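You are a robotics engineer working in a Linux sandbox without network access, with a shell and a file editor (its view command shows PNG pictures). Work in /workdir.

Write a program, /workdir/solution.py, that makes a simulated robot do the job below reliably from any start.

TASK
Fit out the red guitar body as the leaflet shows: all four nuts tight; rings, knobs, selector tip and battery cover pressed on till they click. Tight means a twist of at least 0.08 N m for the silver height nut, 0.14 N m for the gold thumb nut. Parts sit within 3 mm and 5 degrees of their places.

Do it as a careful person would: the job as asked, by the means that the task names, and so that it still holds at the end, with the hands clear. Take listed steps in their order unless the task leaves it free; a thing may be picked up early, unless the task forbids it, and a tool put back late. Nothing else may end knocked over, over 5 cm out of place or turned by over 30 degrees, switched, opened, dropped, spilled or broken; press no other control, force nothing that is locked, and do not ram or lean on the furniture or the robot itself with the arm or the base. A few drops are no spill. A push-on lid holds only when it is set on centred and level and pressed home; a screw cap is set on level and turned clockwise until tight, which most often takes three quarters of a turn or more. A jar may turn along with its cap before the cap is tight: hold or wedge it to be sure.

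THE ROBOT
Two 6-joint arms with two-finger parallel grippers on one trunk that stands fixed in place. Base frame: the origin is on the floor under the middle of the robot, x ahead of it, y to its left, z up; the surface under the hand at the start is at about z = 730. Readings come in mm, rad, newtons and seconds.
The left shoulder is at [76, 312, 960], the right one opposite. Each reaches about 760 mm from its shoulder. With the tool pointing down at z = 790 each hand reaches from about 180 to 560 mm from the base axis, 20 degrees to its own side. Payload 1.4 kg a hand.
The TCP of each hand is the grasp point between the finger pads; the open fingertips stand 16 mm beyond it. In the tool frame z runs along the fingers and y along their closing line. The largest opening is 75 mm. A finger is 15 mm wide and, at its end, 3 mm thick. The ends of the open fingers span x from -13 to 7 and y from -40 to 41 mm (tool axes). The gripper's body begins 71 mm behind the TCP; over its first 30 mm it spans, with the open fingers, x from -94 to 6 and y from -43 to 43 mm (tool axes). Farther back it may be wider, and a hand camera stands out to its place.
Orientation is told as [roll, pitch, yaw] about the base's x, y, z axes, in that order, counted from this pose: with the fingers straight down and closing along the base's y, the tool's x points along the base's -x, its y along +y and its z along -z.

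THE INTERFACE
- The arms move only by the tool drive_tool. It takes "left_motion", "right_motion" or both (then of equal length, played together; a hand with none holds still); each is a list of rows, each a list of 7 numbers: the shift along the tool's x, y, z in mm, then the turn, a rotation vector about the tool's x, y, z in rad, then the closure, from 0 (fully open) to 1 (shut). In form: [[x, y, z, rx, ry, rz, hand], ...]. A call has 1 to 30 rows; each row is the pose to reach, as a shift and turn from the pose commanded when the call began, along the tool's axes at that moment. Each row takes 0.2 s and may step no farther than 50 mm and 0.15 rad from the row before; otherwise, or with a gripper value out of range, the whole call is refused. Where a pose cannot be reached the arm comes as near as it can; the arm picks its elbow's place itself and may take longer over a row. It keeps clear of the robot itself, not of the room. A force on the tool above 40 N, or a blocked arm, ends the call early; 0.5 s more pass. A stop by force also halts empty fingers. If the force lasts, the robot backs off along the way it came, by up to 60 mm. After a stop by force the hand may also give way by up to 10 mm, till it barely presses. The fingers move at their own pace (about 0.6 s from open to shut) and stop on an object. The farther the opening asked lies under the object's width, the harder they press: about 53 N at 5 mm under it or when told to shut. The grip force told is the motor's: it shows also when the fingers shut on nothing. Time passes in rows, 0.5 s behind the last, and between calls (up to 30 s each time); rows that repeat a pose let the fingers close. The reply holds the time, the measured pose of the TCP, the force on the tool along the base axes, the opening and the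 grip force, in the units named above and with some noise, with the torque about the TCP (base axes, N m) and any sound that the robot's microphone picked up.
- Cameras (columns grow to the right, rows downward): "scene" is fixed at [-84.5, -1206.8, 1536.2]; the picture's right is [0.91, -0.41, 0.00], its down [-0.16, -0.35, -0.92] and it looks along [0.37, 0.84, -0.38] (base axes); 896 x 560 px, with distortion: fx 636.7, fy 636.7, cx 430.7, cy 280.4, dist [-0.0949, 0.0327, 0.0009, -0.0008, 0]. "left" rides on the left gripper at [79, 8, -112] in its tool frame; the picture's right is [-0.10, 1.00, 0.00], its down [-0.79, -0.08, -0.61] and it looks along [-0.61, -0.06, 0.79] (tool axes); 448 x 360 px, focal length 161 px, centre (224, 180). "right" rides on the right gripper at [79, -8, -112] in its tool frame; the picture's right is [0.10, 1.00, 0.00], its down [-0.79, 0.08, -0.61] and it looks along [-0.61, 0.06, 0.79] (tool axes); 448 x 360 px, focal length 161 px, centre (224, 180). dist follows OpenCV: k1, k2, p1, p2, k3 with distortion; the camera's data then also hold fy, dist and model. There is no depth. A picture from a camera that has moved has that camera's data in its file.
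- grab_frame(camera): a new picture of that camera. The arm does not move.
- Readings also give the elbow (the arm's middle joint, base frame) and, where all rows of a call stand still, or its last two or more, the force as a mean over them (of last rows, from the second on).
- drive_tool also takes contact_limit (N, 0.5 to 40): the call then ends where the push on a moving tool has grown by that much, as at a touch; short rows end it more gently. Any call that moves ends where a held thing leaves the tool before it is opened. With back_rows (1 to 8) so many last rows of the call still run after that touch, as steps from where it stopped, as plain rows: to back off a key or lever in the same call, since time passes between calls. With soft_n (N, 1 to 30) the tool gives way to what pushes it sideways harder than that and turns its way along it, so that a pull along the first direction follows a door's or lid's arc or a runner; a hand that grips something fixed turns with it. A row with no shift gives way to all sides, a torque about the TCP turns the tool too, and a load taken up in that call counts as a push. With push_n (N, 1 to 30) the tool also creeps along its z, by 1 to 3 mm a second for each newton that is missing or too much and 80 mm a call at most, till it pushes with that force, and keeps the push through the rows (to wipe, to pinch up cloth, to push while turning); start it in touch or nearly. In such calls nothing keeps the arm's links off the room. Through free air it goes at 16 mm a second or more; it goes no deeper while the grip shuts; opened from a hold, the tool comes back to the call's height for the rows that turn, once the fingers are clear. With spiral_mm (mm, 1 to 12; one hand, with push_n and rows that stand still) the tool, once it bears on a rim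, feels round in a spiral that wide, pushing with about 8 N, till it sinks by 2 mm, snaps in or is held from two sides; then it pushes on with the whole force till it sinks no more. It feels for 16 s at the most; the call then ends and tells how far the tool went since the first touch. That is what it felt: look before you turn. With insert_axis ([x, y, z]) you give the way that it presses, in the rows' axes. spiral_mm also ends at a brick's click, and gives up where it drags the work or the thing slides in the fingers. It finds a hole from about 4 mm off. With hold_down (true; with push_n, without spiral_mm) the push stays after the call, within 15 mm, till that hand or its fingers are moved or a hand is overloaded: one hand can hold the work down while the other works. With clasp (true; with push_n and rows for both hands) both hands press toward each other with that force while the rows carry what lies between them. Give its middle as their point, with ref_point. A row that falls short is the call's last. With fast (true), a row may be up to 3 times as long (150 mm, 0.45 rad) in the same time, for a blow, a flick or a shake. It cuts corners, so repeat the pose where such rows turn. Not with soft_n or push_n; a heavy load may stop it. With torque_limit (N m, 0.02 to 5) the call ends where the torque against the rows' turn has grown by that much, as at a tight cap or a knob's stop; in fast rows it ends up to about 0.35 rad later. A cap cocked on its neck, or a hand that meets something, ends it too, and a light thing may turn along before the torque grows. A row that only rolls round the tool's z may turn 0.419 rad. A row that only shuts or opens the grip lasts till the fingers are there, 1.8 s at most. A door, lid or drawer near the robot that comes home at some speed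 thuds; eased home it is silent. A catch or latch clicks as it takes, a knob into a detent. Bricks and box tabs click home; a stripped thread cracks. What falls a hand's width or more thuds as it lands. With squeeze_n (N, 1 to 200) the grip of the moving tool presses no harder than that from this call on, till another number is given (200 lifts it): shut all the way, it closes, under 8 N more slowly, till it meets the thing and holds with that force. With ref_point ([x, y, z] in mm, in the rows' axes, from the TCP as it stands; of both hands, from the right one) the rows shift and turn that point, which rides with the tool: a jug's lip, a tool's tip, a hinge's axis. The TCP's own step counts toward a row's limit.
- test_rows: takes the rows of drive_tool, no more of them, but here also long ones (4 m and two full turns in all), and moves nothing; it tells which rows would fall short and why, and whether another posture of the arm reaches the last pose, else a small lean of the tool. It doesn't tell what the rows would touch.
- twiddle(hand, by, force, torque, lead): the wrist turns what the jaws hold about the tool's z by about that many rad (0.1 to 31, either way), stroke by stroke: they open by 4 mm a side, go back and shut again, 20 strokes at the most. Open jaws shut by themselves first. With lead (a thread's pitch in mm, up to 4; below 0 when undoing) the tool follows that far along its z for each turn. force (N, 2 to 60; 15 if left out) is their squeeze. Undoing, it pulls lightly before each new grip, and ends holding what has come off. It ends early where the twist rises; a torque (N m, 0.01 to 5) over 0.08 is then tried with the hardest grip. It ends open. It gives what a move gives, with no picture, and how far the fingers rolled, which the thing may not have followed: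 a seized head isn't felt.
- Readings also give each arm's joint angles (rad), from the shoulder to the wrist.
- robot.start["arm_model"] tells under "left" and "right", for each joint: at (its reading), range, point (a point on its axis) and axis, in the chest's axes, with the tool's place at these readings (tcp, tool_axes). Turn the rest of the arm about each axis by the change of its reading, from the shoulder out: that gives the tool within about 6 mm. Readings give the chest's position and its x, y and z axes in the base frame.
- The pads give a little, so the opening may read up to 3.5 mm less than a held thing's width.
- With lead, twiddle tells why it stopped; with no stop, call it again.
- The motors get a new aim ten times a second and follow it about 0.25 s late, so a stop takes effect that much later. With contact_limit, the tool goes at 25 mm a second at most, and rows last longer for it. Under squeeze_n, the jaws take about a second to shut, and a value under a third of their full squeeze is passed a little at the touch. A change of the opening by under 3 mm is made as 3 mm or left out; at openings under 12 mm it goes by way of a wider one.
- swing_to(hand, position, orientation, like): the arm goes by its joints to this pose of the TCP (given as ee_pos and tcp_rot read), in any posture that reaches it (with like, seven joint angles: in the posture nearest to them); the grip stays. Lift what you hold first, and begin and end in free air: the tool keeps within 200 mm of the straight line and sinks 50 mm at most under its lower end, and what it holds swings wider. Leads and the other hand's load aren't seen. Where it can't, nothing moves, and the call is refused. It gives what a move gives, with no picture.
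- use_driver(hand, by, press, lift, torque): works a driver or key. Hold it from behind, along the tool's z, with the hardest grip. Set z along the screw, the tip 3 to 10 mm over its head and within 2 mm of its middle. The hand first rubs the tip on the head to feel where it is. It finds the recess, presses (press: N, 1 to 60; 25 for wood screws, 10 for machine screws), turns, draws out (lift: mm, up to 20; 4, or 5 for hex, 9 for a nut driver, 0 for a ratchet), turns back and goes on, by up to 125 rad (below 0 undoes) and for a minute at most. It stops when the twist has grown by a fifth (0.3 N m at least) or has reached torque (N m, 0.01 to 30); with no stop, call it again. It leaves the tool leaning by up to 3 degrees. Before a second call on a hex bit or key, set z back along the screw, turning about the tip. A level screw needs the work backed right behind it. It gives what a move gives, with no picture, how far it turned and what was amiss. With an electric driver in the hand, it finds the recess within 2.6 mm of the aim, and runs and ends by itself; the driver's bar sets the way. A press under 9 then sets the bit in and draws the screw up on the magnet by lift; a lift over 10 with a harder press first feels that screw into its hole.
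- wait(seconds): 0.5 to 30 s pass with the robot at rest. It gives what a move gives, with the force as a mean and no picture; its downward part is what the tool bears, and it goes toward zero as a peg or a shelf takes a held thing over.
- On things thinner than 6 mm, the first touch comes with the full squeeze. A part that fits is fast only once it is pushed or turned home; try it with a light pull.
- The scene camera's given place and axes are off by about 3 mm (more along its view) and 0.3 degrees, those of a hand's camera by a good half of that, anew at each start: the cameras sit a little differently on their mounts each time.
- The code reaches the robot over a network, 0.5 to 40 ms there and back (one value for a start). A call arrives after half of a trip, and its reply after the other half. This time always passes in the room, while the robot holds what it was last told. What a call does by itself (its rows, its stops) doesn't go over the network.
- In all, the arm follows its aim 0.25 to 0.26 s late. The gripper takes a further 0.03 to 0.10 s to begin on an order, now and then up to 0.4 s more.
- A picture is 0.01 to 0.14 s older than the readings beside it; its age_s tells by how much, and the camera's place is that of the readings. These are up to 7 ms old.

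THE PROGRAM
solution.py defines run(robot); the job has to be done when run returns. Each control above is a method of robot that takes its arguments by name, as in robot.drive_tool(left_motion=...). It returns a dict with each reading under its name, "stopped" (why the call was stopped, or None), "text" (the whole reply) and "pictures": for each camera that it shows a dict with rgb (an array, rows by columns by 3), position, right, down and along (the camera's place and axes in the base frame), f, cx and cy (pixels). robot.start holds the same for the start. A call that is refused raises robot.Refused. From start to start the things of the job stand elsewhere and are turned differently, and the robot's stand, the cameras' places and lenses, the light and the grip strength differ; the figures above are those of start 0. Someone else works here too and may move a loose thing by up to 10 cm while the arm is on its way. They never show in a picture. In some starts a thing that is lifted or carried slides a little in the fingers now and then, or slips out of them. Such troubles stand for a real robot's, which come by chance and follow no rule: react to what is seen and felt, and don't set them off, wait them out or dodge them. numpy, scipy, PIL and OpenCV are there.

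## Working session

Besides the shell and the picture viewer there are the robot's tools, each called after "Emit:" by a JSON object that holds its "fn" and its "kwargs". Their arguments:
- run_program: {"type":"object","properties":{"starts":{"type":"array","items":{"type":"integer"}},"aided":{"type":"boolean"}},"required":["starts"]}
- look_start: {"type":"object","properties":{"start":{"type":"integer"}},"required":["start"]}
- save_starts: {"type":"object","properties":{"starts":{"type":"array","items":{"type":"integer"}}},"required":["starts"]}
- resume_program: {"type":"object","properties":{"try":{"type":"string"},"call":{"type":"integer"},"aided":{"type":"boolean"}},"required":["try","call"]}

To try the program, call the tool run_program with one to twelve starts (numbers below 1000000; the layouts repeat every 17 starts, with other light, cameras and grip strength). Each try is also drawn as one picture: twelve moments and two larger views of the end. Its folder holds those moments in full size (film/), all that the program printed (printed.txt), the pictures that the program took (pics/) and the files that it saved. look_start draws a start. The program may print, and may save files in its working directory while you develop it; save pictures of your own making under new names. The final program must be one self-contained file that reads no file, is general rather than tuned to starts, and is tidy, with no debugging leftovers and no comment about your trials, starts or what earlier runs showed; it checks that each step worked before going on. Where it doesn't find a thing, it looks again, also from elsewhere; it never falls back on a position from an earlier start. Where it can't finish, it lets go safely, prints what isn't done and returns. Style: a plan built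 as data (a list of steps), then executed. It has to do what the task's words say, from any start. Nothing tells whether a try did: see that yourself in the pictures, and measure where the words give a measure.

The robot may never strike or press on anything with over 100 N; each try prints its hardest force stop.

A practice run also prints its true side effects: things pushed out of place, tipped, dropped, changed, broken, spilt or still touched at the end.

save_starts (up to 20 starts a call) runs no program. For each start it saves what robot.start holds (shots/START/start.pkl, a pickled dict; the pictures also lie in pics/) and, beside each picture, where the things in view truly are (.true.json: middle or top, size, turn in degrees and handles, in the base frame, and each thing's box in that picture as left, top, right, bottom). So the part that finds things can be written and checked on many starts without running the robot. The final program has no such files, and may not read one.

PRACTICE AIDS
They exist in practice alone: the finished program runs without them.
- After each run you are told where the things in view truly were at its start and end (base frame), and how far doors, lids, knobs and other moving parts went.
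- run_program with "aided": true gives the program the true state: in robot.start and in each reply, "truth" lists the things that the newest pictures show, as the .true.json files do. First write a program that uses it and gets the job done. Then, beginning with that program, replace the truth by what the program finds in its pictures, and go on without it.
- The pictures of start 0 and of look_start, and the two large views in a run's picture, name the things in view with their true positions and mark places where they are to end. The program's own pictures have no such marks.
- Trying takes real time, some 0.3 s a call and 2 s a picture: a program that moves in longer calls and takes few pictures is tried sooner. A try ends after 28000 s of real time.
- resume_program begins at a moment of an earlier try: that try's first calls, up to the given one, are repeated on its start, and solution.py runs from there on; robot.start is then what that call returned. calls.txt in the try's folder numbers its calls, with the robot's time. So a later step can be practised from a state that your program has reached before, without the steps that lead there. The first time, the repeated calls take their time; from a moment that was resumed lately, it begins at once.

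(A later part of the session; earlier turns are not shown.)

```bash
cd /workdir && tail -3 tmp/net6.txt && wc -l dev/* && cat dev/70_act.py
```

```text
1000 83s loss 0.2439 up 0.105 
5000 436s loss 0.2529 up 0.140 
10000 878s loss 0.2612 up 0.170 
   243 dev/10_geom.py
   163 dev/20_shapes.py
   215 dev/25_kinds.py
   148 dev/30_fit.py
   194 dev/40_arm.py
   301 dev/45_hand.py
    73 dev/50_body.py
   253 dev/55_plan.py
   230 dev/60_see.py
   621 dev/70_act.py
    81 dev/80_job.py
   832 dev/95_weights.py
    28 dev/base0.py
    73 dev/base1.py
     8 dev/head.txt
    25 dev/kin0.py
  3488 total


# ---------------------------------------------------------------- handling the parts

HOVER = 42.0  # how far over a grasp the hand takes its last look
NUT_TURNS = 6  # from the first thread to the stop
FREE_TWIST = 0.17  # about the most (N m) that the joints' friction adds to the twist that is read
OFFSETS = np.stack(np.meshgrid(*[np.arange(-8, 8.1, 0.25)] * 2), -1)  # by which a load may miss its hole
SIDE_VIEWS = ((-30, 0, 230, 0.3, 0.9, 0), (-60, 0, 210, 0.1, 1.5, 0.3), (0, -30, 210, 0.6, 0.4, -0.3),
              (-40, 0, 200, 0, -0.5, 0.3), (-30, 0, 220, 0.4, -1.4, -0.1), (-60, -20, 190, 0.7, -0.3, 0.1))
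SURVEY = ((0, -190), (220, -140), (430, -140), (430, 90), (240, 90), (60, 140))  # mirrored for the left hand
BEHIND = np.array([(-90, 150, -40), (30, 120, -33), (130, 135, -33)], float)  # where the body may hide a part


class Bench:
    """The two hands, what is known of the parts, and the skills to handle them."""

    def __init__(self, robot):
        self.hands = [Hand(robot, side) for side in ("left", "right")]
        self.parts, self.busy, self.chart, self.bare = [], None, None, Ground([])
        self.body_marks = {name: (shape, np.eye(4)) for name, shape in {**POCKETS, "posts": POSTS}.items()}
        self.trying, self.failed = None, []  # tool poses
        self.doubts = []  # the kinds and places that a close look did not bear out
        self.set_down = []  # the poses in which plain parts were left on the board

    @property
    def clicks(self):
        return sum(hand.clicks for hand in self.hands)

    def ground(self, part):
        """Everything but this part, what else it may have been taken for, and mere glimpses on the body."""
        def counts(other):
            near = np.linalg.norm(other.place - part.place) < 0.6 * (other.kind.girth + part.kind.girth)
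            same = near and (other.kind is RING) == (part.kind is RING) or other.kind is part.kind and part.kind.count == 1
            return other.fitted or not (same or other.seen_at > 0 and other.place[2] > 0)

        return Ground([other for other in self.parts if other is not part and counts(other)], self.failed)

    def loosen(self, board, body):
        for hand in self.hands:
            hand.geometry.loosen(board, body)

    def use(self, hand):
        """Get the other hand out of the way."""
        if self.busy not in (None, hand):
            self.busy.travel(PARKED, 0)
        self.busy = hand

    # Looking

    def screens(self):
        return FIXTURES + [(part.kind.shape, part.pose) for part in self.parts if part.fitted]

    def marks(self, body=np.eye(4)):
        return [(shape, body @ T) for shape, T in self.body_marks.values()]

    def look(self, hand):
        """A picture that puts the hand into the frame of the board."""
        view, geometry, screens = hand.look(), hand.geometry, self.screens()
        body = learn_from(hand, view, self.marks(), screens, on_body=True)
        learn_from(hand, view, BOARD_MARKS, screens)
        marks = BOARD_MARKS + ([] if body is None else self.marks(geometry.marks(True)))
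        result = fit([view], marks, np.eye(4), geometry.doubt(hand.q, hand.lag), (3, 2), screens=screens)
        if result.score > 0.5 and result.amount > 20:
            hand.align(view, result.pose)
        return view

    def look_at_body(self, hand):
        """A picture that puts the hand into the frame of the body, which may just have been pushed."""
        self.loosen(0, 0.7)
        view, geometry, screens = hand.look(), hand.geometry, self.screens()
        body, expected = learn_from(hand, view, self.marks(), screens, on_body=True), geometry.marks(True)
        cov = geometry.doubt(hand.q, hand.lag, on_body=True) + BODY_PLAY
        hand.align(view, expected if body is None else fit([view], self.marks(), body, cov, (3, 2), expected, screens).pose)
        return view

    def watch(self, hand, keep=None):
        """Look, and bring the list of the loose parts, but for one to keep, in line with what is seen."""
        view = self.look(hand)
        self.chart.add(view, self.screens())
        earlier, self.parts = self.parts, [part for part in self.parts if part.fitted or part is keep]
        for kind in KINDS:
            taken = [part.place for part in self.parts if part.kind is kind]
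            spare = min(2, sum(other is kind for other, _ in self.doubts))
            for spot in self.chart.spots(kind, taken, kind.count - len(taken) + spare):
                same = [part for part in earlier if part.kind is kind and part not in self.parts
                        and np.linalg.norm((part.place - spot)[:2]) < 14 + 0.3 * kind.radius]
                part = same[0] if same else Part(kind, resting(kind, np.eye(3), spot))
                self.parts.append(part)
                self.follow(part, view, spot)
        return view

    def follow(self, part, view, spot):
        """Find the pose of a part that was charted at a spot anew, if it is seen from much nearer, or has been moved."""
        kind, distance = part.kind, np.linalg.norm(view.eye - spot)
        nearer, astray = distance < 0.75 * part.seen_at, np.linalg.norm((part.place - spot)[:2]) > 6 + 0.1 * kind.radius
        if distance < 330 and view.shows(spot[None] + 7 * Z, 12)[0]:
            likeness = Likeness(kind, [view], spot)
            if nearer or astray and likeness.of(part.pose) < 0.2:
                pose = locate(kind, [view], self.bare, spot, False)
                if nearer or likeness.of(pose) > 0.4:
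                    say(f"    {kind.name} has moved from {part.place} to {pose[:3, 3]}") if not nearer else None
                    part.pose, part.seen_at = self.right_way(kind, pose), distance

    def face(self, hand, target, distance, *angles, close=False):
        """Turn a hand's camera on a spot; False if the arm can't. A close look may come low, and sees round the body."""
        target = np.array(target, float)
        goal = hand.reachable_gaze(target, distance, *angles, floor=target[2] + 45 if close else SAFE_Z)
        if goal is not None:
            self.use(hand)
            hand.opening = FULL_OPENING
            hand.travel(hand.peek(goal, target + 3 * Z) if close else goal, 4)
        return goal is not None

    def watch_spot(self, hand, *how, **options):
        return self.watch(hand) if self.face(hand, *how, **options) else None

    def survey(self, hand, turn=0.0):
        for x, y in SURVEY:
            self.watch_spot(hand, (-hand.chain.mirror * x, y, BOARD_Z - BODY_Z), 240, 0.1, turn)

    def start_up(self):
        """Let each arm learn where it truly is over the body, and find the parts."""
        for hand in sorted(self.hands, key=lambda hand: hand.q[0]):
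            hand.travel(PARKED, 0)
        for hand in self.hands:
            self.use(hand)
            hand.relax()
            hand.geometry.fit_mount([hand.robot.start["pictures"][hand.side]], FULL_OPENING)
            find_body(hand, BOARD_MARKS + self.marks())
            hand.ground, self.chart = self.bare, self.chart or Chart(self.bare, hand.geometry.body)
            for x, y, *how in SIDE_VIEWS:
                self.watch_spot(hand, (x, y, 0), *how)
            self.survey(hand)

    def nearest_hand(self, place):
        return min(self.hands, key=lambda hand: np.linalg.norm(place - hand.shoulder) - 60 * (hand is self.busy))

    def find(self, kind, near=None):
        """A loose part of this kind; if none is known, the bench is searched again from other sides."""
        def doubts(part):
            return sum(other is kind and np.linalg.norm(place - part.place) < 30 for other, place in self.doubts)

        for turn in (0.9, -0.9, 0.0, None):
            loose = [part for part in self.parts if part.kind is kind and not part.fitted and doubts(part) < 4]
            if loose:
                return min(loose, key=lambda part: doubts(part) + (0 if near is None else min(np.linalg.norm(part.place - near) / 60, 1.5)))
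            if turn is not None:
                say(f"  searching for the {kind.name}")
                self.chart.weight *= 0.1
                self.doubts = []
                for hand in sorted(self.hands, key=lambda hand: hand is not self.busy):
                    self.watch_spot(hand, (-40, 0, 0), 220, 0.1, turn)
                    self.survey(hand, turn)
                for spot in BEHIND:
                    self.watch_spot(self.nearest_hand(spot), spot, 200, 0.0, turn, close=True)
        raise Trouble(f"no {kind.name} was found")

    def right_way(self, kind, pose):
        """A plain part is taken to lie as it was set down; else to be upright, or to have toppled off a step."""
        place, axis = pose[:3, 3], pose[:3, 2]
        top = axis[2] + 0.02 * (self.bare.height((place - 25 * axis)[:2]) - self.bare.height((place + 25 * axis)[:2]))
        top += sum(4 * T[:3, 2] @ axis for T in self.set_down if np.linalg.norm(T[:3, 3] - place) < 45)
        return pose @ OVER if kind.plain and top < 0 else pose

    def examine(self, part, views, ground):
        """A loose part's pose in these views, how well the best of them shows it, and whether one doubts or gainsays it."""
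        kind = part.kind
        pose = self.right_way(kind, locate(kind, views, ground, part.place))
        likeness = np.array([Likeness(kind, [view], pose[:3, 3]).of(pose) for view in views])
        edges = np.array([fit([view], kind.shape, pose, spread(0.5, 0.01), (2,)).score for view in views])
        coloured = kind.gilt[0] <= max(gilding(kind, view, pose) for view in views) <= kind.gilt[1]
        best = (likeness + 2 * np.maximum(edges - 0.6, 0)).max() * coloured
        doubted = (likeness < max(0.15, 0.3 * likeness.max())) & (edges < 0.5)
        note(tag="examine", kind=kind.name, spot=part.place.copy(), pose=pose, shown=best > 0.15 and not doubted.any(), views=[(view.n, view.pose, view.tool) for view in views], parts=[(other.kind.name, other.pose) for other in self.parts if other.fitted])
        say(f"  seen {likeness.round(2).tolist()} {edges.round(2).tolist()} {pose[:3, 3]} T{np.degrees(angle(pose[:3, 2], Z)):.0f} {against_truth(self.busy, Part(kind, pose))}")
        return pose, best, doubted.any(), (doubted & ((likeness < -0.3) | (edges < 0.3))).any()

    def confirm(self, part, views, ground):
        """Bring a loose part's pose up to date; False if it is not there. Views from before it was moved are dropped."""
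        pose, best, doubted, gainsaid = self.examine(part, views[-3:], ground)
        if len(views) > 1 and (doubted or best < 0.15):
            last = self.examine(part, views[-1:], ground)
            if last[1] > 0.3:
                pose, best, doubted, gainsaid = last
                del views[:-1]
        shown = best > 0.15 and not gainsaid
        part.pose, part.seen_at = (pose, 0) if shown else (part.pose, 200)
        return shown

    # Taking and setting down

    def sight(self, step, goal, near, move_cost):
        """Look at a loose part from aside and from over it; gives the part and the move that takes it."""
        kind, hand, blocked = step.kind, None, 0
        for turn in (0.8, -0.8, 0.0) * 3:
            part = self.find(kind, near)
            if hand is None or np.linalg.norm(part.place - near) > 60:
                hand = self.nearest_hand(part.place)
            near, move = part.place, None
            views = [self.watch_spot(hand, near, 175, 0.0, turn, close=True)]
            if views[0] is None:
                self.chart.forget(kind, near, kind.radius + 20)
                self.parts.remove(part)
            for _ in range(4):
                ground, planned = self.ground(part), part.pose
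                if part not in self.parts:
                    break
                if not self.confirm(part, views, ground):
                    self.doubts.append((kind, near))
                    break
                pose = kind.nearest(part.pose, planned)
                if move and apart(pose, planned, 25) < 2.5:
                    move.tool = pose @ inv(planned) @ move.tool
                    return part, move
                earlier, move = move, plan_move(self.hands, ground, part, step, goal, hand, move_cost)
                if move is None:
                    blocked += 1
                    if blocked % 2 == 0:
                        near = self.slide(part)
                    break
                if move.hand is not hand:
                    hand = move.hand
                    break
                if earlier and apart(earlier.tool, move.tool) < 20:
                    return part, move
                hand.opening, self.trying = ground.opening(hand.geometry, move.tool, move.width), move.tool
                hand.travel(raised(move.tool, HOVER), 3)
                views.append(self.watch(hand, part))
        raise Trouble(f"no way was found to take the {kind.name}")

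    def touch(self, hand, tool, look):
        """Set shut fingers on a thing."""
        self.use(hand)
        hand.opening, self.trying = 0.0, tool
        hand.travel(raised(tool, HOVER), 3)
        look(hand)
        hand.settle(raised(tool, 12), 1.5)
        hand.glide(tool)

    def slide(self, part):
        """Draw a part that can't be taken where it lies over the bench; gives where it should be then."""
        plan = plan_slide(self.hands, self.ground(part), part)
        if plan is None:
            raise Trouble(f"there is no room to take the {part.kind.name}")
        shift, hand, tool = plan
        say(f"  slide by {shift} {hand.side} tilt {np.degrees(angle(tool[:3, 2], -Z)):.0f}")
        self.touch(hand, tool, self.look)
        for share in np.linspace(0, 1, int(np.linalg.norm(shift) / 40) + 2):
            miss = hand.glide(frame(share * shift) @ tool, 4 * (0.5 * unit(share * shift) - Z), shake=())
            say(f"    miss {miss[:3]} {reading(hand)}")
        hand.rise(HOVER)
        self.chart.forget(part.kind, part.place, part.kind.radius + 25)
        part.pose, part.seen_at = frame(shift) @ part.pose, np.inf
        self.chart.expect(part)
        self.watch_spot(hand, part.place, 230)
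        return part.place

    def pick(self, part, move):
        hand, self.trying = move.hand, move.tool
        hand.opening = self.ground(part).opening(hand.geometry, move.tool, move.width)
        miss = hand.come_down(move.tool, 20, 1.5)
        say(f"  {hand.side} tilt {np.degrees(angle(move.tool[:3, 2], -Z)):.0f} final {move.final} opening {hand.opening:.0f} miss {miss[:3]}")
        if np.linalg.norm(miss) > 4:
< truncated lines 286-367 >
...move.target)
        raise Trouble(f"no good hold of the {step.kind.name} was found")

    def recover(self):
        """After a trouble, rise clear, and set a part that is still held down on the bench."""
        hand = self.busy
        hand.relax()
        self.loosen(1.5, 1.5)
        if hand.load and hand.width < 1:
            say("  lost the load")
            self.parts.remove(hand.load)
            hand.load = None
        elif self.trying is not None:
            self.failed.append(self.trying)
        place, self.trying = hand.pose[:3, 3], None
        if hand.load is None and hand.opening == 0:
            hand.grip(hand.width + 2 * LEAST_ROOM, squeeze_n=200)
        with contextlib.suppress(Trouble):
            hand.rise(max(-hand.headroom(hand.pose), 5))
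        if hand.load is None:
            self.watch_spot(hand, [*place[:2], BOARD_Z - BODY_Z], 230)
            return
        self.refit_load(hand, self.look(hand))
        kind = hand.load.kind
        targets = self.ground(hand.load).rests(kind, hand.geometry.body, kind.lies)
        targets = sorted(targets, key=lambda T: np.linalg.norm(T[:3, 3] - place) - 300 * T[2, 2])
        for drop, target in itertools.product((4, 15), targets):
            with contextlib.suppress(Trouble):
                if hand.load:
                    self.put(hand, target, drop)

    # Fitting

    def refit_base(self, hand, view, part):
        cov = spread([1.0, 1.0, 0.3], [0.003, 0.003, 0.02]) + hand.geometry.doubt(hand.q, hand.lag, part.place)
        starts = [frame(shift * X) @ part.pose for shift in (0, -3, 3, -6, 6)]
        result = max((fit([view], part.kind.shape, start, cov, (3, 2, 2), screens=self.screens()) for start in starts),
                     key=lambda result: result.found * np.exp(-0.5 * (apart(result.pose, part.pose) / 25) ** 2))
        note(tag="fit", score=result.score, pose=result.pose, view=view.pose, kind=part.kind.name)
        say(f"    base {result.score:.2f} {result.pose[:3, 3]}")
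        return result.pose if result.score > 0.4 else part.pose

    def insert(self, hand, step, base):
        """Bring the load over its place and dab it on the rim, each time where the hole most likely is, till it sinks in."""
        part = hand.load
        tools = step.goal(base) @ part.kind.placings @ inv(hand.hold)
        cost, lift = pose_costs(hand, self.ground(part), tools, hand.width, step.drop + 1, 2 * GRAZE, spare=0.0)
        if not np.isfinite(cost.min()):
            raise Trouble(f"the {part.kind.name} can't be brought to its place in this hold")
        tool, lift = tools[cost.argmin()], lift[cost.argmin()]
        goal, self.trying = tool @ hand.hold, tool
        say(f"  fitting at tilt {np.degrees(angle(tool[:3, 2], -Z)):.0f} lift {lift:.1f}")

        def aim():
            view = self.look_at_body(hand)
            moved = self.refit_load(hand, view)
            shift = self.refit_base(hand, view, base) @ inv(base.pose) if base else np.eye(4)
            return frame(apply(shift, goal[:3, 3]), levelled(shift, 0)[:3, :3] @ goal[:3, :3]) @ inv(hand.hold), moved

        top, enough, jams, clicks = step.entry, min(0.6 * step.entry, 5.0), 0, self.clicks
        shallow = top < 6  # such a part is known to be in only by its click, or against the rim's height as it was felt
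        hand.travel(raised(tool, top + 24), 3)
        hand.settle(raised(aim()[0], top + 11), 2)
        belief = fresh = hole_chances(unit(goal[:3, 3] - apply(tool, hand.geometry.mount[:3, 3])))
        for attempt in range(22):
            tool, moved = aim()
            belief = fresh if moved > 2.5 else belief
            feeling = shallow and not step.clicks and attempt == 0
            offset = 4.5 * unit(tool[:2, 1]) if feeling else OFFSETS.reshape(-1, 2)[cv2.GaussianBlur(belief, (0, 0), 3).argmax()]
            landed, now = self.dab(hand, tool, offset, top)
            say(f"  dab {attempt} aim {offset} top {top:.1f} landed {landed} now {now}")
            entered = now[2] < top - enough and np.linalg.norm(now[:2]) < 9 and not feeling
            if entered and part.kind.plain:
                hand.wiggle()
                say(f"    then {hand.pose[2, 3] - tool[2, 3]:.1f}")
                if hand.pose[2, 3] - tool[2, 3] < min(top - step.entry - step.thread / 2, -1):
                    self.reject(hand, hand.hold)
            if step.clicks and self.clicks == clicks and (entered or shallow):
                hand.press(step.clicks)
            if self.clicks > clicks:
                return
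            jams += entered and not (shallow and step.clicks)
            if entered and not step.clicks and (self.sink(hand, tool, lift) or jams > 1):
                return
            belief = belief * (1 - 0.6 * np.exp(-(((OFFSETS - landed[:2]) ** 2).sum(-1) / 1.2 ** 2) ** 2))
            top = now[2] if feeling else max(top, min(now[2], top + 2))
            hand.glide(raised(hand.pose, tool[2, 3] + top + 9 - hand.pose[2, 3]), shake=())
            if jams > 4:
                break
        raise Trouble(f"the {part.kind.name} did not go in")

    def reject(self, hand, hold):
        """Give up a nut that has slid past its thread: it is held upside down."""
        hand.hold = hand.grasp = hold @ OVER
        hand.load.fitted, hand.load.turned, self.trying = False, 0.0, None
        raise Trouble(f"the {hand.load.kind.name} found no thread that way up")

    def dab(self, hand, tool, offset, top):
        """Come down on one spot and stir; gives where the tool landed and where it got to, from its goal."""
        hand.settle(hand.over(frame(tool[:3, 3] + [*offset, top], tool[:3, :3]), 8), 1.0)
        clicks = self.clicks
        hand.dip(hand.pose[2, 3] - tool[2, 3] - top + 5)
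        landed = now = twist_to(tool, hand.pose)[:3]
        for _ in range(4):
            if now[2] < top - 6 or self.clicks > clicks:
                break
            hand.wiggle()
            before, now = now, twist_to(tool, hand.pose)[:3]
            if before[2] - now[2] < 0.7:
                break
        return landed, now

    def sink(self, hand, tool, lift):
        """Lower a load that has entered its hole, as far as the fingers can follow; False if it sticks."""
        goal = frame([*hand.pose[:2, 3], tool[2, 3] + lift], tool[:3, :3])
        left = hand.glide(raised(goal, -1.5))[2] - 1.5 if hand.pose[2, 3] > goal[2, 3] + 2 else 0
        for force in (2, 4, 6, 8):
            say(f"  sink left {left:.1f} {reading(hand)}")
            if left < 1.5:
                break
            hand.wiggle(force, 4)
            left = hand.pose[2, 3] - goal[2, 3]
        return left < 4

    def place(self, step):
        """Fetch a part, put it in its place, press it on if it is to click, and let go; gives the part."""
        base = next((part for part in self.parts if part.fitted and part.kind is step.on), None)
        hand = self.fetch(step, step.goal(base))
        self.doubts = []
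        part, clicks = hand.load, self.clicks
        try:
            self.insert(hand, step, base)
        except Trouble:
            if not step.clicks or self.clicks <= clicks:
                raise
        part.pose = step.goal(base) if step.kind.round else step.kind.nearest(step.goal(base), hand.pose @ hand.hold)
        part.seat, part.fitted, self.trying = frame(step.seat), True, None
        self.let_go(hand)
        hand.rise(HOVER)
        return part

    def inspect(self, part, home):
        """Where a part truly sits that should be at home, from one view or, in doubt, from more; None if it is not there."""
        hand, kind, views = self.busy, part.kind, []
        for turn in (None, 1.2, -1.2):
            if turn is None or self.face(hand, home[:3, 3], 150, 0.2, turn):
                views.append(self.look_at_body(hand))
                seated = fit(views, kind.shape, home, spread([1, 1, 0.5], [0.005, 0.005, 0.02]), (3, 2, 2), home, self.screens())
                others = [fit(views, kind.shape, raised(home, high), spread([1, 1, 4], [0.05, 0.05, 0.02]), (3, 2, 2), home,
                              self.screens()) for high in (3, 7, 12)]
                other = max(others, key=lambda result: result.found)
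                best = other if other.score > seated.score + 0.1 and other.found > 1.15 * seated.found else seated
                note(tag="fit", score=best.score, pose=best.pose, view=views[-1].pose, kind=kind.name)
                say(f"  inspect {seated.score:.2f}/{other.score:.2f} found {seated.found:.0f}/{other.found:.0f} like {Likeness(kind, views, home[:3, 3]).of(best.pose):.2f} off {twist_to(home, best.pose) * [1, 1, 1, 57, 57, 57]} {truth_only(hand, part)}")
                if best.score > 0.4 and sits(kind, best.pose, home):
                    break
        return best.pose if best.score > 0.4 or Likeness(kind, views, home[:3, 3]).of(best.pose) > 0 else None

    def poke(self, part, side):
        """Press on a part's top, toward this side, with shut fingers."""
        point = top_of(part, side)
        _, hand, tool = plan_touch(self.hands, self.ground(part), point)
        if hand is not None:
            say(f"  poke at {point} {hand.side} tilt {np.degrees(angle(tool[:3, 2], -Z)):.0f}")
            self.touch(hand, tool, self.look_at_body)
            hand.wiggle(5, 2)
            say(f"    felt {hand.pose[2, 3] - tool[2, 3]:.1f}")
            hand.rise(HOVER)
            hand.grip(40)

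    def make_sure(self, part, step):
        """See that a part that has not clicked sits in its place; if not, help it down, or give it up as loose."""
        home = part.pose
        for side in (0 * X, X, -X, None):
            pose = home if step.clicks or part.turned else self.inspect(part, home)
            if pose is not None and sits(part.kind, pose, home):
                if step.covers:
                    part.pose = levelled(pose, home[2, 3])
                    self.body_marks[step.covers] = (part.kind.shape, part.pose)
                return
            if pose is None or side is None:
                break
            uphill = unit(-pose[:3, 2] * [1, 1, 0] + 0.05 * side) * (pose[2, 2] < 0.997 or side.any())
            part.pose = pose
            try:
                self.poke(part, 0.6 * part.kind.radius * uphill)
            finally:
                part.pose = home
        self.parts.remove(part)
        raise Trouble(f"the {part.kind.name} did not come to sit in its place")

    def tighten(self, nut, step):
        """Screw a nut down, stroke by stroke, till it resists with more than its twist in two grips running."""
        plan = plan_stroke(self.hands, self.ground(nut), nut)
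        if plan is None:
            raise Trouble(f"no way was found to turn the {nut.kind.name}")
        hand, tool, arc = plan
        centre, width, whole = nut.seat[:3, 3], nut.kind.pinches[0].width, 2 * np.pi * NUT_TURNS
        self.use(hand)
        hand.opening, self.trying = width + 2 * NUT_ROOM, tool
        hand.travel(raised(tool, HOVER), 3)
        say(f"  strokes {hand.side} tilt {np.degrees(angle(tool[:3, 2], -Z)):.0f} turn {np.degrees(arc):.0f}")
        nut.turned, firm_grips = min(nut.turned, whole), 0
        for stroke in range(int(1.3 * whole / arc) + 4):
            if stroke % 3 == 0 or nut.turned > whole - 0.5:
                self.look_at_body(hand)
            high = step.thread * max(0, 1 - (nut.turned + arc / 2) / whole)
            start, nut.pose = raised(tool, high), raised(nut.seat, high)
            miss = hand.come_down(start, 13, 1.8)
            if np.linalg.norm(miss) > 5:
                raise Trouble(f"the fingers did not get round the {nut.kind.name}")
            hand.grip(0, squeeze_n=200)
            say(f"    miss {miss} w {hand.width} {truth_only(hand, nut)}")
            if abs(hand.width - width + 1.3) > 2.6:
                raise Trouble(f"the {nut.kind.name} was not between the fingers")
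            made, firm = self.stroke(hand, nut, start, arc, step.twist, firm_grips)
            firm_grips = firm_grips + 1 if firm else 0
            hand.grip(width + 2 * NUT_ROOM)
            end = about(centre, -made) @ raised(start, 18)
            hand.glide(end, shake=(), step=8)
            if firm_grips >= (2 if nut.turned > 0.97 * whole else 4):
                hand.rise(HOVER - 18)
                self.loosen(1.0, 2.0)
                nut.pose, self.trying = nut.seat, None
                pose = None if nut.turned > 0.97 * whole else self.inspect(nut, nut.seat)
                if pose is None or pose[2, 3] < centre[2] + 2.5:
                    return
                raise Trouble(f"the {nut.kind.name} stuck before it was down")
            hand.circle(end, centre, made)
        self.tug(hand, nut, tool)
        raise Trouble(f"the {nut.kind.name} did not come tight")

    def tug(self, hand, nut, tool):
        """Pull lightly on a nut that turns freely, and reject it if it comes up."""
        hand.come_down(tool, 13, 1.8)
        opening = hand.opening
        hand.grip(0)
        hold, low = inv(hand.pose) @ nut.seat, hand.pose[2, 3]
        hand.rise(12)
        say(f"  tug {hand.pose[2, 3] - low:.1f} w {hand.width}")
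        if hand.pose[2, 3] > low + 7 and hand.width > nut.kind.girth:
            hand.load = nut
            self.reject(hand, hold)
        hand.relax()
        hand.grip(opening)

    def stroke(self, hand, nut, start, arc, twist, wary):
        """Turn a gripped nut, in small steps near its stop; gives how far, and whether it resisted with the twist."""
        centre, width, made = nut.seat[:3, 3], hand.width, 0.0
        limit = np.percentile(nut.twists + 5 * [FREE_TWIST], 85) + twist + 0.06
        while made < arc - 0.1 and abs(hand.width - width) < 2:
            free = 2 * np.pi * NUT_TURNS - 1.0 - nut.turned
            slipping = abs(hand.width - width) > 0.6
            piece = min(0.2 if wary or slipping else np.clip(free, 0.2, 1.4), arc - made)
            felt = hand.circle(about(centre, -made) @ start, centre, -piece, 2.0)
            made, nut.turned = made + piece, nut.turned + piece
            say(f"    turned {nut.turned / 2 / np.pi:.2f} twist {felt:.2f} of {limit:.2f} w {hand.width} off {twist_to(about(centre, -made) @ start, hand.pose) * [1, 1, 1, 57, 57, 57]}")
            if felt > limit:
                return made, True
            if free > 1.4:
                nut.twists.append(felt)
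        return made, False


def hole_chances(sight):
    """How likely each offset is to meet a hole; pictures are least sure along their line of sight."""
    def bell(across, along):
        cov = across ** 2 * np.eye(2) + along ** 2 * np.outer(sight[:2], sight[:2])
        return np.exp(-0.5 * (OFFSETS @ np.linalg.inv(cov) * OFFSETS).sum(-1))

    return bell(1.1, 1.2) + 0.06 * bell(2.5, 2.5) + 0.25 * bell(0.9, 5.5)


def sits(kind, pose, home):
    miss = twist_to(home, pose)
    return np.linalg.norm(miss[:3] * [0.7, 0.7, 1]) < 2.8 and np.linalg.norm(miss[3:]) < max(0.07, 2.2 / kind.radius)
```

```bash
cd /workdir && cat dev/80_job.py && cat dev/45_hand.py
```

```text
# ---------------------------------------------------------------- the job


@dataclass(eq=False)
class Step:
    """One part of the leaflet, and how it goes on."""
    number: int  # of the leaflet's picture
    kind: Kind
    seat: tuple  # the part's middle when it is home
    entry: float  # how far over its seat, or its first thread, it meets the rim
    drop: float = 0.0  # how far over its seat it may be let go
    thread: float = 0.0  # how far it is screwed down
    twist: float = 0.0  # and with how many N m at least
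    clicks: float = 0.0  # the most force (N) with which it is pressed till it clicks
    on: Kind = None  # the fitted part that it goes onto and is lined up with
    covers: str = None  # the pocket that it hides

    def goal(self, base=None):
        """Where the part goes in; on a base, it follows that one's play."""
        pose = frame(np.add(self.seat, self.thread * Z))
        return pose if base is None else base.pose @ inv(base.seat) @ pose


PLAN = [
    Step(2, HEIGHT_NUT, (BRIDGE_X, BRIDGE_Y, 6), 14.5, drop=2, thread=5, twist=0.08),
    Step(2, HEIGHT_NUT, (BRIDGE_X, -BRIDGE_Y, 6), 14.5, drop=2, thread=5, twist=0.08),
    Step(2, TAILPIECE, (TAIL_X, 0, 9), 22.5, drop=6),
    Step(3, BRIDGE, (BRIDGE_X, 0, 15), 11.5, drop=4),
    Step(3, THUMB_NUT, (TAIL_X, TAIL_Y, 22), 3.2, thread=6, twist=0.14),
    Step(3, THUMB_NUT, (TAIL_X, -TAIL_Y, 22), 3.2, thread=6, twist=0.14),
    Step(4, SILVER_PICKUP, (PICKUP_X[0], 0, -1), 14, drop=6, covers="silver pickup"),
    Step(4, BLACK_PICKUP, (PICKUP_X[1], 0, -1), 14, drop=6, covers="black pickup"),
    Step(5, RING, (PICKUP_X[0], 0, 4), 11.6, clicks=32, on=SILVER_PICKUP),
    Step(5, RING, (PICKUP_X[1], 0, 4), 11.6, clicks=32, on=BLACK_PICKUP),
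    Step(6, BATTERY, (*BATTERY_AT, -14), 22.5, drop=16),
    Step(6, SELECTOR, (*SELECTOR_AT, 5), 16, drop=5, covers="selector"),
    Step(6, PLATE, (*PLATE_AT, 2), 14.5, drop=5, covers="plate"),
    Step(7, COVER, (BATTERY_AT[0] + 0.3, BATTERY_AT[1] + 0.7, 5), 4, clicks=26, covers="battery"),
    Step(7, TIP, (*SELECTOR_AT, 23.5), 11.5, clicks=26, on=SELECTOR),
    Step(7, KNOB, (PLATE_AT[0] + SHAFT_X, PLATE_AT[1], 15), 12, clicks=32, on=PLATE),
    Step(7, KNOB, (PLATE_AT[0] - SHAFT_X, PLATE_AT[1], 15), 12, clicks=32, on=PLATE),
]
TRIES = 8


def do_step(bench, step):
    """Carry one step out, with new tries after troubles."""
    part = None
    for tries_left in reversed(range(TRIES)):
        try:
            if part not in bench.parts or not part.fitted:
                part = bench.place(step)
            bench.make_sure(part, step)
            if step.thread:
                bench.tighten(part, step)
            bench.loosen(0.5, 1.0)
            return
        except Trouble as trouble:
            say(f"  TROUBLE {trouble} | {last_stop()}")
            with contextlib.suppress(Trouble):
                bench.recover()
            if not tries_left:
                raise Trouble(f"at step {step.number} of the leaflet, {trouble}") from trouble


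def run(robot):
    bench, left = Bench(robot), list(PLAN)
    try:
        bench.start_up()
        say(known_parts(bench))
        while left:
            do_step(bench, left[0])
            del left[0]
    except Trouble as trouble:
        print(f"Stopped: {trouble}.")
    for hand in sorted(bench.hands, key=lambda hand: hand is not bench.busy):
        with contextlib.suppress(Trouble):
            hand.travel(PARKED)
    print("Not done: " + ", ".join(step.kind.name for step in left) if left else "The guitar is fitted out.")


# ---------------------------------------------------------------- driving a hand

SAFE_Z = 56.0  # over the body's top face, nothing of the job stands this high
PARKED = np.array([-0.75, 0.05, 1.75, 1.35, 1.57, 0.0])
SHAKE = np.array([1, 1, -1, 1, 1, 1])  # the joints swing so that they move the tool little
MILD = np.repeat([1.15, -1.05, 0.92, -0.8], 2)  # a shake's rows, in shares of the joints' friction
THOROUGH = np.repeat([1.35, -1.24, 1.13, -1.02, 0.91, -0.8], 2)
MOST_STRAIN = np.array([0.21, 0.125])  # how far (rad) the shoulder and the wrist can be strained before they stall
HAND_CORNERS = np.array([[x, y, z] for x, z in ((7, 16), (-6, 16), (-94, -71), (100, -100)) for y in (-40, 40)], float)


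class Trouble(Exception):
    """A step did not go as it should."""


class Hand:
    """One arm with its gripper and camera. Poses are the true ones, in the guitar body's frame."""

    def __init__(self, robot, side):
        self.robot, self.side = robot, side
        self.geometry = Geometry(robot.start, side)
        self.chain = self.geometry.chain
        self.opening, self.load = FULL_OPENING, None
        self.hold = self.grasp = None  # the load's pose in the tool's frame: as last seen, and as it was taken
        self.clicks, self.ground = 0, None
        self.bias = np.eye(4)  # what the last picture added to the pose that the geometry gives
        self.take(robot.start)
        self.aim, self.trim, self.backlash = self.q, np.zeros(6), 0.0

    def take(self, reply):
        self.reply = reply
        self.q = self.chain.inverse(read_pose(reply, self.side))
        self.width = reply[self.side + "_width"]
        self.listen(reply)

    def listen(self, reply):
        heard = str(reply.get("heard"))
        self.clicks += ("snap" in heard or "click" in heard) - ("pop" in heard)
        note(tag="text", text=extra(reply.get("text", "")))

    @property
    def lag(self):
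        """How far each joint trails its command; for the first, to which side its play is taken up."""
        return np.r_[self.backlash, (self.aim - self.q)[1:]]

    @property
    def lead(self):
        """What has to be added to the joints' commands so that they rest where they should."""
        return self.trim - DROOP * self.chain.gravity(self.q) / STIFFNESS

    @property
    def pose(self):
        return self.bias @ self.geometry.tool(self.q, self.lag)

    @property
    def shoulder(self):
        return apply(inv(self.geometry.body), self.chain.shoulder)

    def joints(self, goal):
        """The joint angles for a pose; at the end of the arm's reach the tool leans a little to get there."""
        axis = unit(cross(goal[:3, 3] - self.shoulder, Z))
        for lean in np.arange(0, 0.3, 0.005):
            q = self.geometry.joints(inv(self.bias) @ nudge(goal, np.r_[0, 0, 0, lean * axis]))
            if q[2] > 0.49 and self.chain.room(q) > -0.1:
                return np.clip(q, self.chain.low + 0.035, self.chain.high - 0.035)
        raise Trouble("a pose was out of reach")

    def play(self, path, **options):
        """Run through these joint angles, one a row. False if the robot stopped on the way."""
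        closure = 1 - self.opening / FULL_OPENING
        for i in range(0, len(path), 24):
            back = inv(self.chain.forward(self.aim))
            steps = [back @ self.chain.forward(q) for q in path[i:i + 24]]
            rows = [[*T[:3, 3].tolist(), *rotvec(T[:3, :3]).tolist(), closure] for T in steps]
            self.take(self.robot.drive_tool(**{self.side + "_motion": rows}, **options))
            self.aim = path[i + len(rows) - 1]
            self.backlash = np.interp(self.aim[0] - self.q[0], [-0.005, -0.003, 0.003, 0.005], [-0.006, 0, 0, 0.006])
            if self.reply["stopped"] or "out of reach" in self.reply["text"]:
                self.relax()
                return False
        return True

    def relax(self):
        """Command the pose that the hand is in, so that it presses on nothing."""
        self.aim, side = self.q, self.side
        with contextlib.suppress(self.robot.Refused):
            self.take(self.robot.swing_to(hand=side, position=self.reply[side + "_ee_pos"],
                                          orientation=self.reply[side + "_tcp_rot"],
                                          like=self.reply[side + "_joint angles"]))

    def grip(self, opening, **options):
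        self.opening = float(np.clip(opening, 0, FULL_OPENING))
        return self.play([self.aim], **options)

    def paced(self, path, step=40.0, turn=0.11):
        """Commands that lead along a path of joint angles in spite of the friction, with a gentle start and end."""
        path = np.array([self.q, *path])
        poses = [self.chain.forward(q) for q in path]
        moves = np.array([twist_to(a, b) for a, b in zip(poses, poses[1:])])
        cost = np.maximum(np.linalg.norm(moves[:, :3], axis=1) / step, np.linalg.norm(moves[:, 3:], axis=1) / turn)
        done = np.r_[0, np.cumsum(cost + 1e-6)]
        n = int(np.ceil(done[-1])) + 1
        share = np.cumsum(np.minimum(np.minimum(np.arange(n) + 0.5, n - 0.5 - np.arange(n)), 1))
        rows = np.array([np.interp(np.r_[0, share] / share[-1] * done[-1], done, column) for column in path.T]).T
        return [q + self.lead + self.chain.friction(q) * np.clip(move / 0.01, -1, 1)
                for q, move in zip(rows[1:], np.diff(rows, axis=0))]

    def line(self, start, goal, n=6):
        twist = twist_to(start, goal)
        return [self.joints(nudge(start, twist * t)) for t in np.linspace(0, 1, n + 1)[1:]]

    def lowest(self, T):
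        points = HAND_CORNERS if self.load is None else np.vstack([HAND_CORNERS, apply(self.hold, self.load.kind.corners)])
        return apply(T, points)[:, 2].min()

    def headroom(self, T, floor=SAFE_Z):
        """How far the hand at this pose stays over a floor and over the things that stand fixed on the bench."""
        above = self.ground.clearance(self.geometry, T[None], self.opening)[1, 0] if self.ground else np.inf
        return min(self.lowest(T) - floor, above)

    def travel(self, goal, rest=2):
        """Go through free air, high over the work; the goal is a pose or joint angles."""
        far = goal.ndim == 1 or np.linalg.norm(twist_to(self.pose, goal) * [1, 1, 0, 60, 60, 60]) > 30
        if far:
            self.bias = np.eye(4)
        end, path = goal if goal.ndim == 1 else self.joints(goal), []
        for q in np.linspace(self.q, end, 13 * far):
            T = self.geometry.tool(q)
            with contextlib.suppress(Trouble):
                path.append(q if self.headroom(T) > 0 else self.joints(raised(T, -self.headroom(T))))
        if not self.play(self.in_rows(self.paced(path + [end]) + [end + self.lead] * rest)):
            raise Trouble("the arm was stopped on its way")
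        if far and rest:
            self.relax()

    def rise(self, height):
        self.glide(raised(self.pose, height), shake=(), step=8)

    def glide(self, goal, force=None, shake=MILD, step=5.0):
        """Go straight to a pose, leading each joint by its friction, and shake the joints to rest on it; gives the miss."""
        start = self.pose
        way = twist_to(start, goal)
        n = int(max(np.linalg.norm(way[:3]) / step, np.linalg.norm(way[3:]) / 0.06)) + 1
        line = np.array([self.q, *self.line(start, goal, n)])
        friction = self.chain.friction(line[-1])
        path = list(line[1:] + friction * np.clip(np.diff(line, axis=0) * n / 0.002, -1, 1))
        path += [line[-1] + share * SHAKE * friction for share in (*shake, 0)] if len(shake) else path[-1:] * 2
        if not self.play(self.in_rows(np.array(path) + self.lead + (0 if force is None else self.strain(force)))):
            raise Trouble("the hand was stopped")
        return twist_to(goal, self.pose)

    def settle(self, goal, within=0.8):
        """Come to rest on a pose in free air, learning what the joints fall short by."""
        for slack in (1, 1.15, 1.3, 1.5, 2):
            miss = self.glide(goal, shake=THOROUGH, step=10)
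            limit = 0.5 * self.chain.friction(self.q)
            self.trim = np.clip(self.trim + 0.2 * (self.joints(goal) - self.q), -limit, limit)
            if np.linalg.norm(miss[:3] * [1, 1, 0.4]) < slack * within:
                break

    def come_down(self, goal, height, within):
        """Go down to a pose from over it, anew if the hand misses it; gives the miss."""
        for attempt in range(4):
            if attempt or np.linalg.norm(twist_to(goal, self.pose) * [1, 1, 0, 40, 40, 40]) > 2 * within:
                self.settle(raised(goal, height), within)
            miss = self.glide(goal)[:3]
            if np.linalg.norm(miss) > within + 0.5:
                miss = self.glide(goal, shake=1.15 * MILD)[:3]
            if np.linalg.norm(miss) < within + 1.5:
                break
        return miss

    def rates(self):
        """How the TCP moves with each joint."""
        return self.geometry.body[:3, :3].T @ self.chain.jacobian(self.q)[:3]

    def dip(self, depth):
        """Go down (or up) a little by the shoulder alone, which alone keeps its line in spite of the friction."""
        turn, aim = -depth / self.rates()[2, 1], self.aim.copy()
        aim[1] = (self.q + self.lead + np.sign(turn) * self.chain.friction(self.q))[1]
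        if not self.play([aim + share * turn * np.eye(6)[1] for share in np.linspace(0, 1, int(abs(depth) / 2.5) + 2)]):
            raise Trouble("the hand was stopped")

    def over(self, goal, height):
        """The pose from which a dip by this height ends on the goal."""
        way = self.rates()[:, 1]
        return frame(goal[:3, 3] + way * height / way[2], goal[:3, :3])

    def circle(self, start, centre, turn, force=0.0):
        """Turn the tool about the upright line through the centre; gives the twist that it is left with."""
        n = int(abs(turn) / 0.11) + 1
        line = np.array([self.joints(about(centre, t) @ start) for t in np.linspace(0, turn, n + 1)])
        friction = np.array([self.chain.friction(q) for q in line])
        path = line + friction * np.clip(np.gradient(line, axis=0) * n / abs(turn) / 0.04, -1, 1) + self.lead
        if force:
            path += [self.strain(-force * Z, apply(inv(start), centre), q) for q in line]
        if not self.play(self.in_rows([*path, path[-1]])):
            raise Trouble("the hand was stopped in a turn")
        return self.reply[self.side + "_wrist_torque"][2]

    def wiggle(self, force=2.0, size=3.0, rows=12):
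        """Push down with the shoulder and the elbow, and stir the wrist so that the load slides into a hole."""
        strain, friction = self.strain(-force * Z), self.chain.friction(self.q)
        aim = self.q + self.lead + strain + friction * np.sign(strain) * [0, 1, 0, 0, 0, 0]
        turns = np.arange(rows) * np.pi / 2.5
        stir = size * np.sin(np.linspace(0.5, np.pi, rows))[:, None] ** 0.5 * 0.8 * friction
        stir *= np.c_[np.zeros((rows, 3)), np.cos(turns), np.sin(turns), 0.7 * np.cos(1.6 * turns)]
        self.play(self.in_rows(aim + stir))

    def strain(self, force, point=None, q=None):
        """How far each joint's command has to lead so that a point of the tool pushes with this force."""
        q = self.q if q is None else q
        point = point if point is not None else np.zeros(3) if self.load is None else self.hold[:3, 3]
        jacobian = self.chain.jacobian(q, apply(self.chain.forward(q), point))[:3]
        return jacobian.T @ (self.geometry.body[:3, :3] @ force) / (1000 * STIFFNESS)

    def pushing(self, force, point):
        """The strain for a downward push, which leans toward the forearm as far as the weak wrist needs it."""
        straight, aside = self.strain(-force * Z, point), np.array([self.strain(way, point) for way in (X, Y)])
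        excess = straight[3:5] - np.clip(straight[3:5], -MOST_STRAIN[1], MOST_STRAIN[1])
        strain = straight - np.linalg.solve(aside[:, 3:5].T, excess) @ aside
        return strain * min(1, MOST_STRAIN[0] / np.abs(strain[:3]).max())

    def press(self, most, point=None):
        """Push down harder and harder, up to this force or till there is a click, and ease off."""
        rest, last, clicks = self.q + self.lead, self.pushing(2, point), self.clicks
        for force in np.arange(14, most + 1, 6):
            strain = self.pushing(force, point)
            if not self.play(self.in_rows([*(rest + np.linspace(last, strain, 5)[1:]), rest + strain, rest + strain])):
                say(f"    press {force} stopped {last_stop()}")
                return
            last = strain
            say(f"    press {force} {reading(self)} strain {strain * 100}")
            if self.clicks > clicks:
                break
        self.play(self.in_rows(rest + np.linspace(last, self.pushing(2, point), 6)[1:]))
        say(f"    eased {reading(self)}")

    def in_rows(self, path):
        """The path, with steps that are too long for a row cut up."""
        rows, last = [], self.aim
        for q in path:
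            move = twist_to(self.chain.forward(last), self.chain.forward(q))
            n = int(max(np.linalg.norm(move[:3]) / 42, np.linalg.norm(move[3:]) / 0.13)) + 1
            rows += list(np.linspace(last, q, n + 1)[1:])
            last = q
        return rows

    def look(self):
        reply = self.robot.grab_frame(camera=self.side)
        picture = reply["pictures"][self.side]
        self.listen(reply)
        self.bias = np.eye(4)
        T = self.pose
        pieces = hand_pieces(self.width) + ([(self.load.kind.shape, self.hold)] if self.load else [])
        view = View(picture, T @ self.geometry.mount, [(shape, T @ local) for shape, local in pieces])
        view.tool = T
        note(tag="view", view=view)
        return view

    def align(self, view, marks):
        """Put the hand and its picture into the frame of marks that were seen at this pose."""
        self.bias = inv(marks)
        view.move(self.bias)

    def gaze(self, target, distance, tilt, turn=0.0, lean=0.0):
        """The tool pose from which the camera sees the target clear of the fingers."""
        out = target - self.shoulder
        R = rot(np.arctan2(out[1], out[0]) * Z) @ rot(lean * X) @ rot(-tilt * Y) @ rot(turn * Z) @ DOWN
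        return frame(target - R @ (self.geometry.mount[:3, 3] + distance * unit(np.array([-0.17, 0, 1]))), R)

    def reachable_gaze(self, target, distance, tilt=0.0, turn=0.0, lean=0.0, floor=SAFE_Z):
        """The gaze nearest to the one asked that the arm can take, or None."""
        for more in (0, 0.15, -0.15, 0.3, -0.3, 0.45, 0.6, 0.75, 0.9):
            for farther in (0, 25, 50, 80):
                T = self.gaze(target, distance + farther, tilt + more, turn, lean)
                if self.chain.room(self.geometry.rough_joints(T)) > 0.08 and self.headroom(T, floor) > 0:
                    return T
        return None

    def sees(self, T, points):
        """Whether the camera at this tool pose sees these points past the body and the open fingers."""
        eye = apply(T, self.geometry.mount[:3, 3])
        screens = FIXTURES + [(shape, T @ local) for shape, local in hand_pieces(FULL_OPENING)]
        return not any(shape.blocks(apply(inv(pose), points), apply(inv(pose), eye)).any() for shape, pose in screens)

    def peek(self, gaze, target, n=150000):
        """The gaze, or if the body hides the target from there, a pose that is turned in any way and sees round it."""
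        if self.sees(gaze, target[None]):
            return gaze
        R, mount = Rotation.from_quat(RANDOM.normal(size=(n, 4))).as_matrix(), self.geometry.mount
        rays = np.c_[RANDOM.uniform(-0.8, 0.8, (n, 2)), np.ones(n)]
        sights = RANDOM.uniform(150, 300, (n, 1)) * unit(rays)
        T = np.tile(np.eye(4), (n, 1, 1))
        T[:, :3, :3], T[:, :3, 3] = R, target - (R @ apply(mount, sights)[..., None])[..., 0]
        usable = (R[:, 2, 2] < -0.2) & (T[:, 2, 3] > SAFE_Z) & (self.chain.room(self.geometry.rough_joints(T)) > 0.08)
        order = np.argsort(np.linalg.norm(sights, axis=1) * np.linalg.norm(rays, axis=1) ** 0.5)
        spots = target + np.array([0 * X, 25 * X, -25 * X])
        return next((T[i] for i in order[usable[order]][:2000] if self.sees(T[i], spots) and self.headroom(T[i], 10) > 30), gaze)
```

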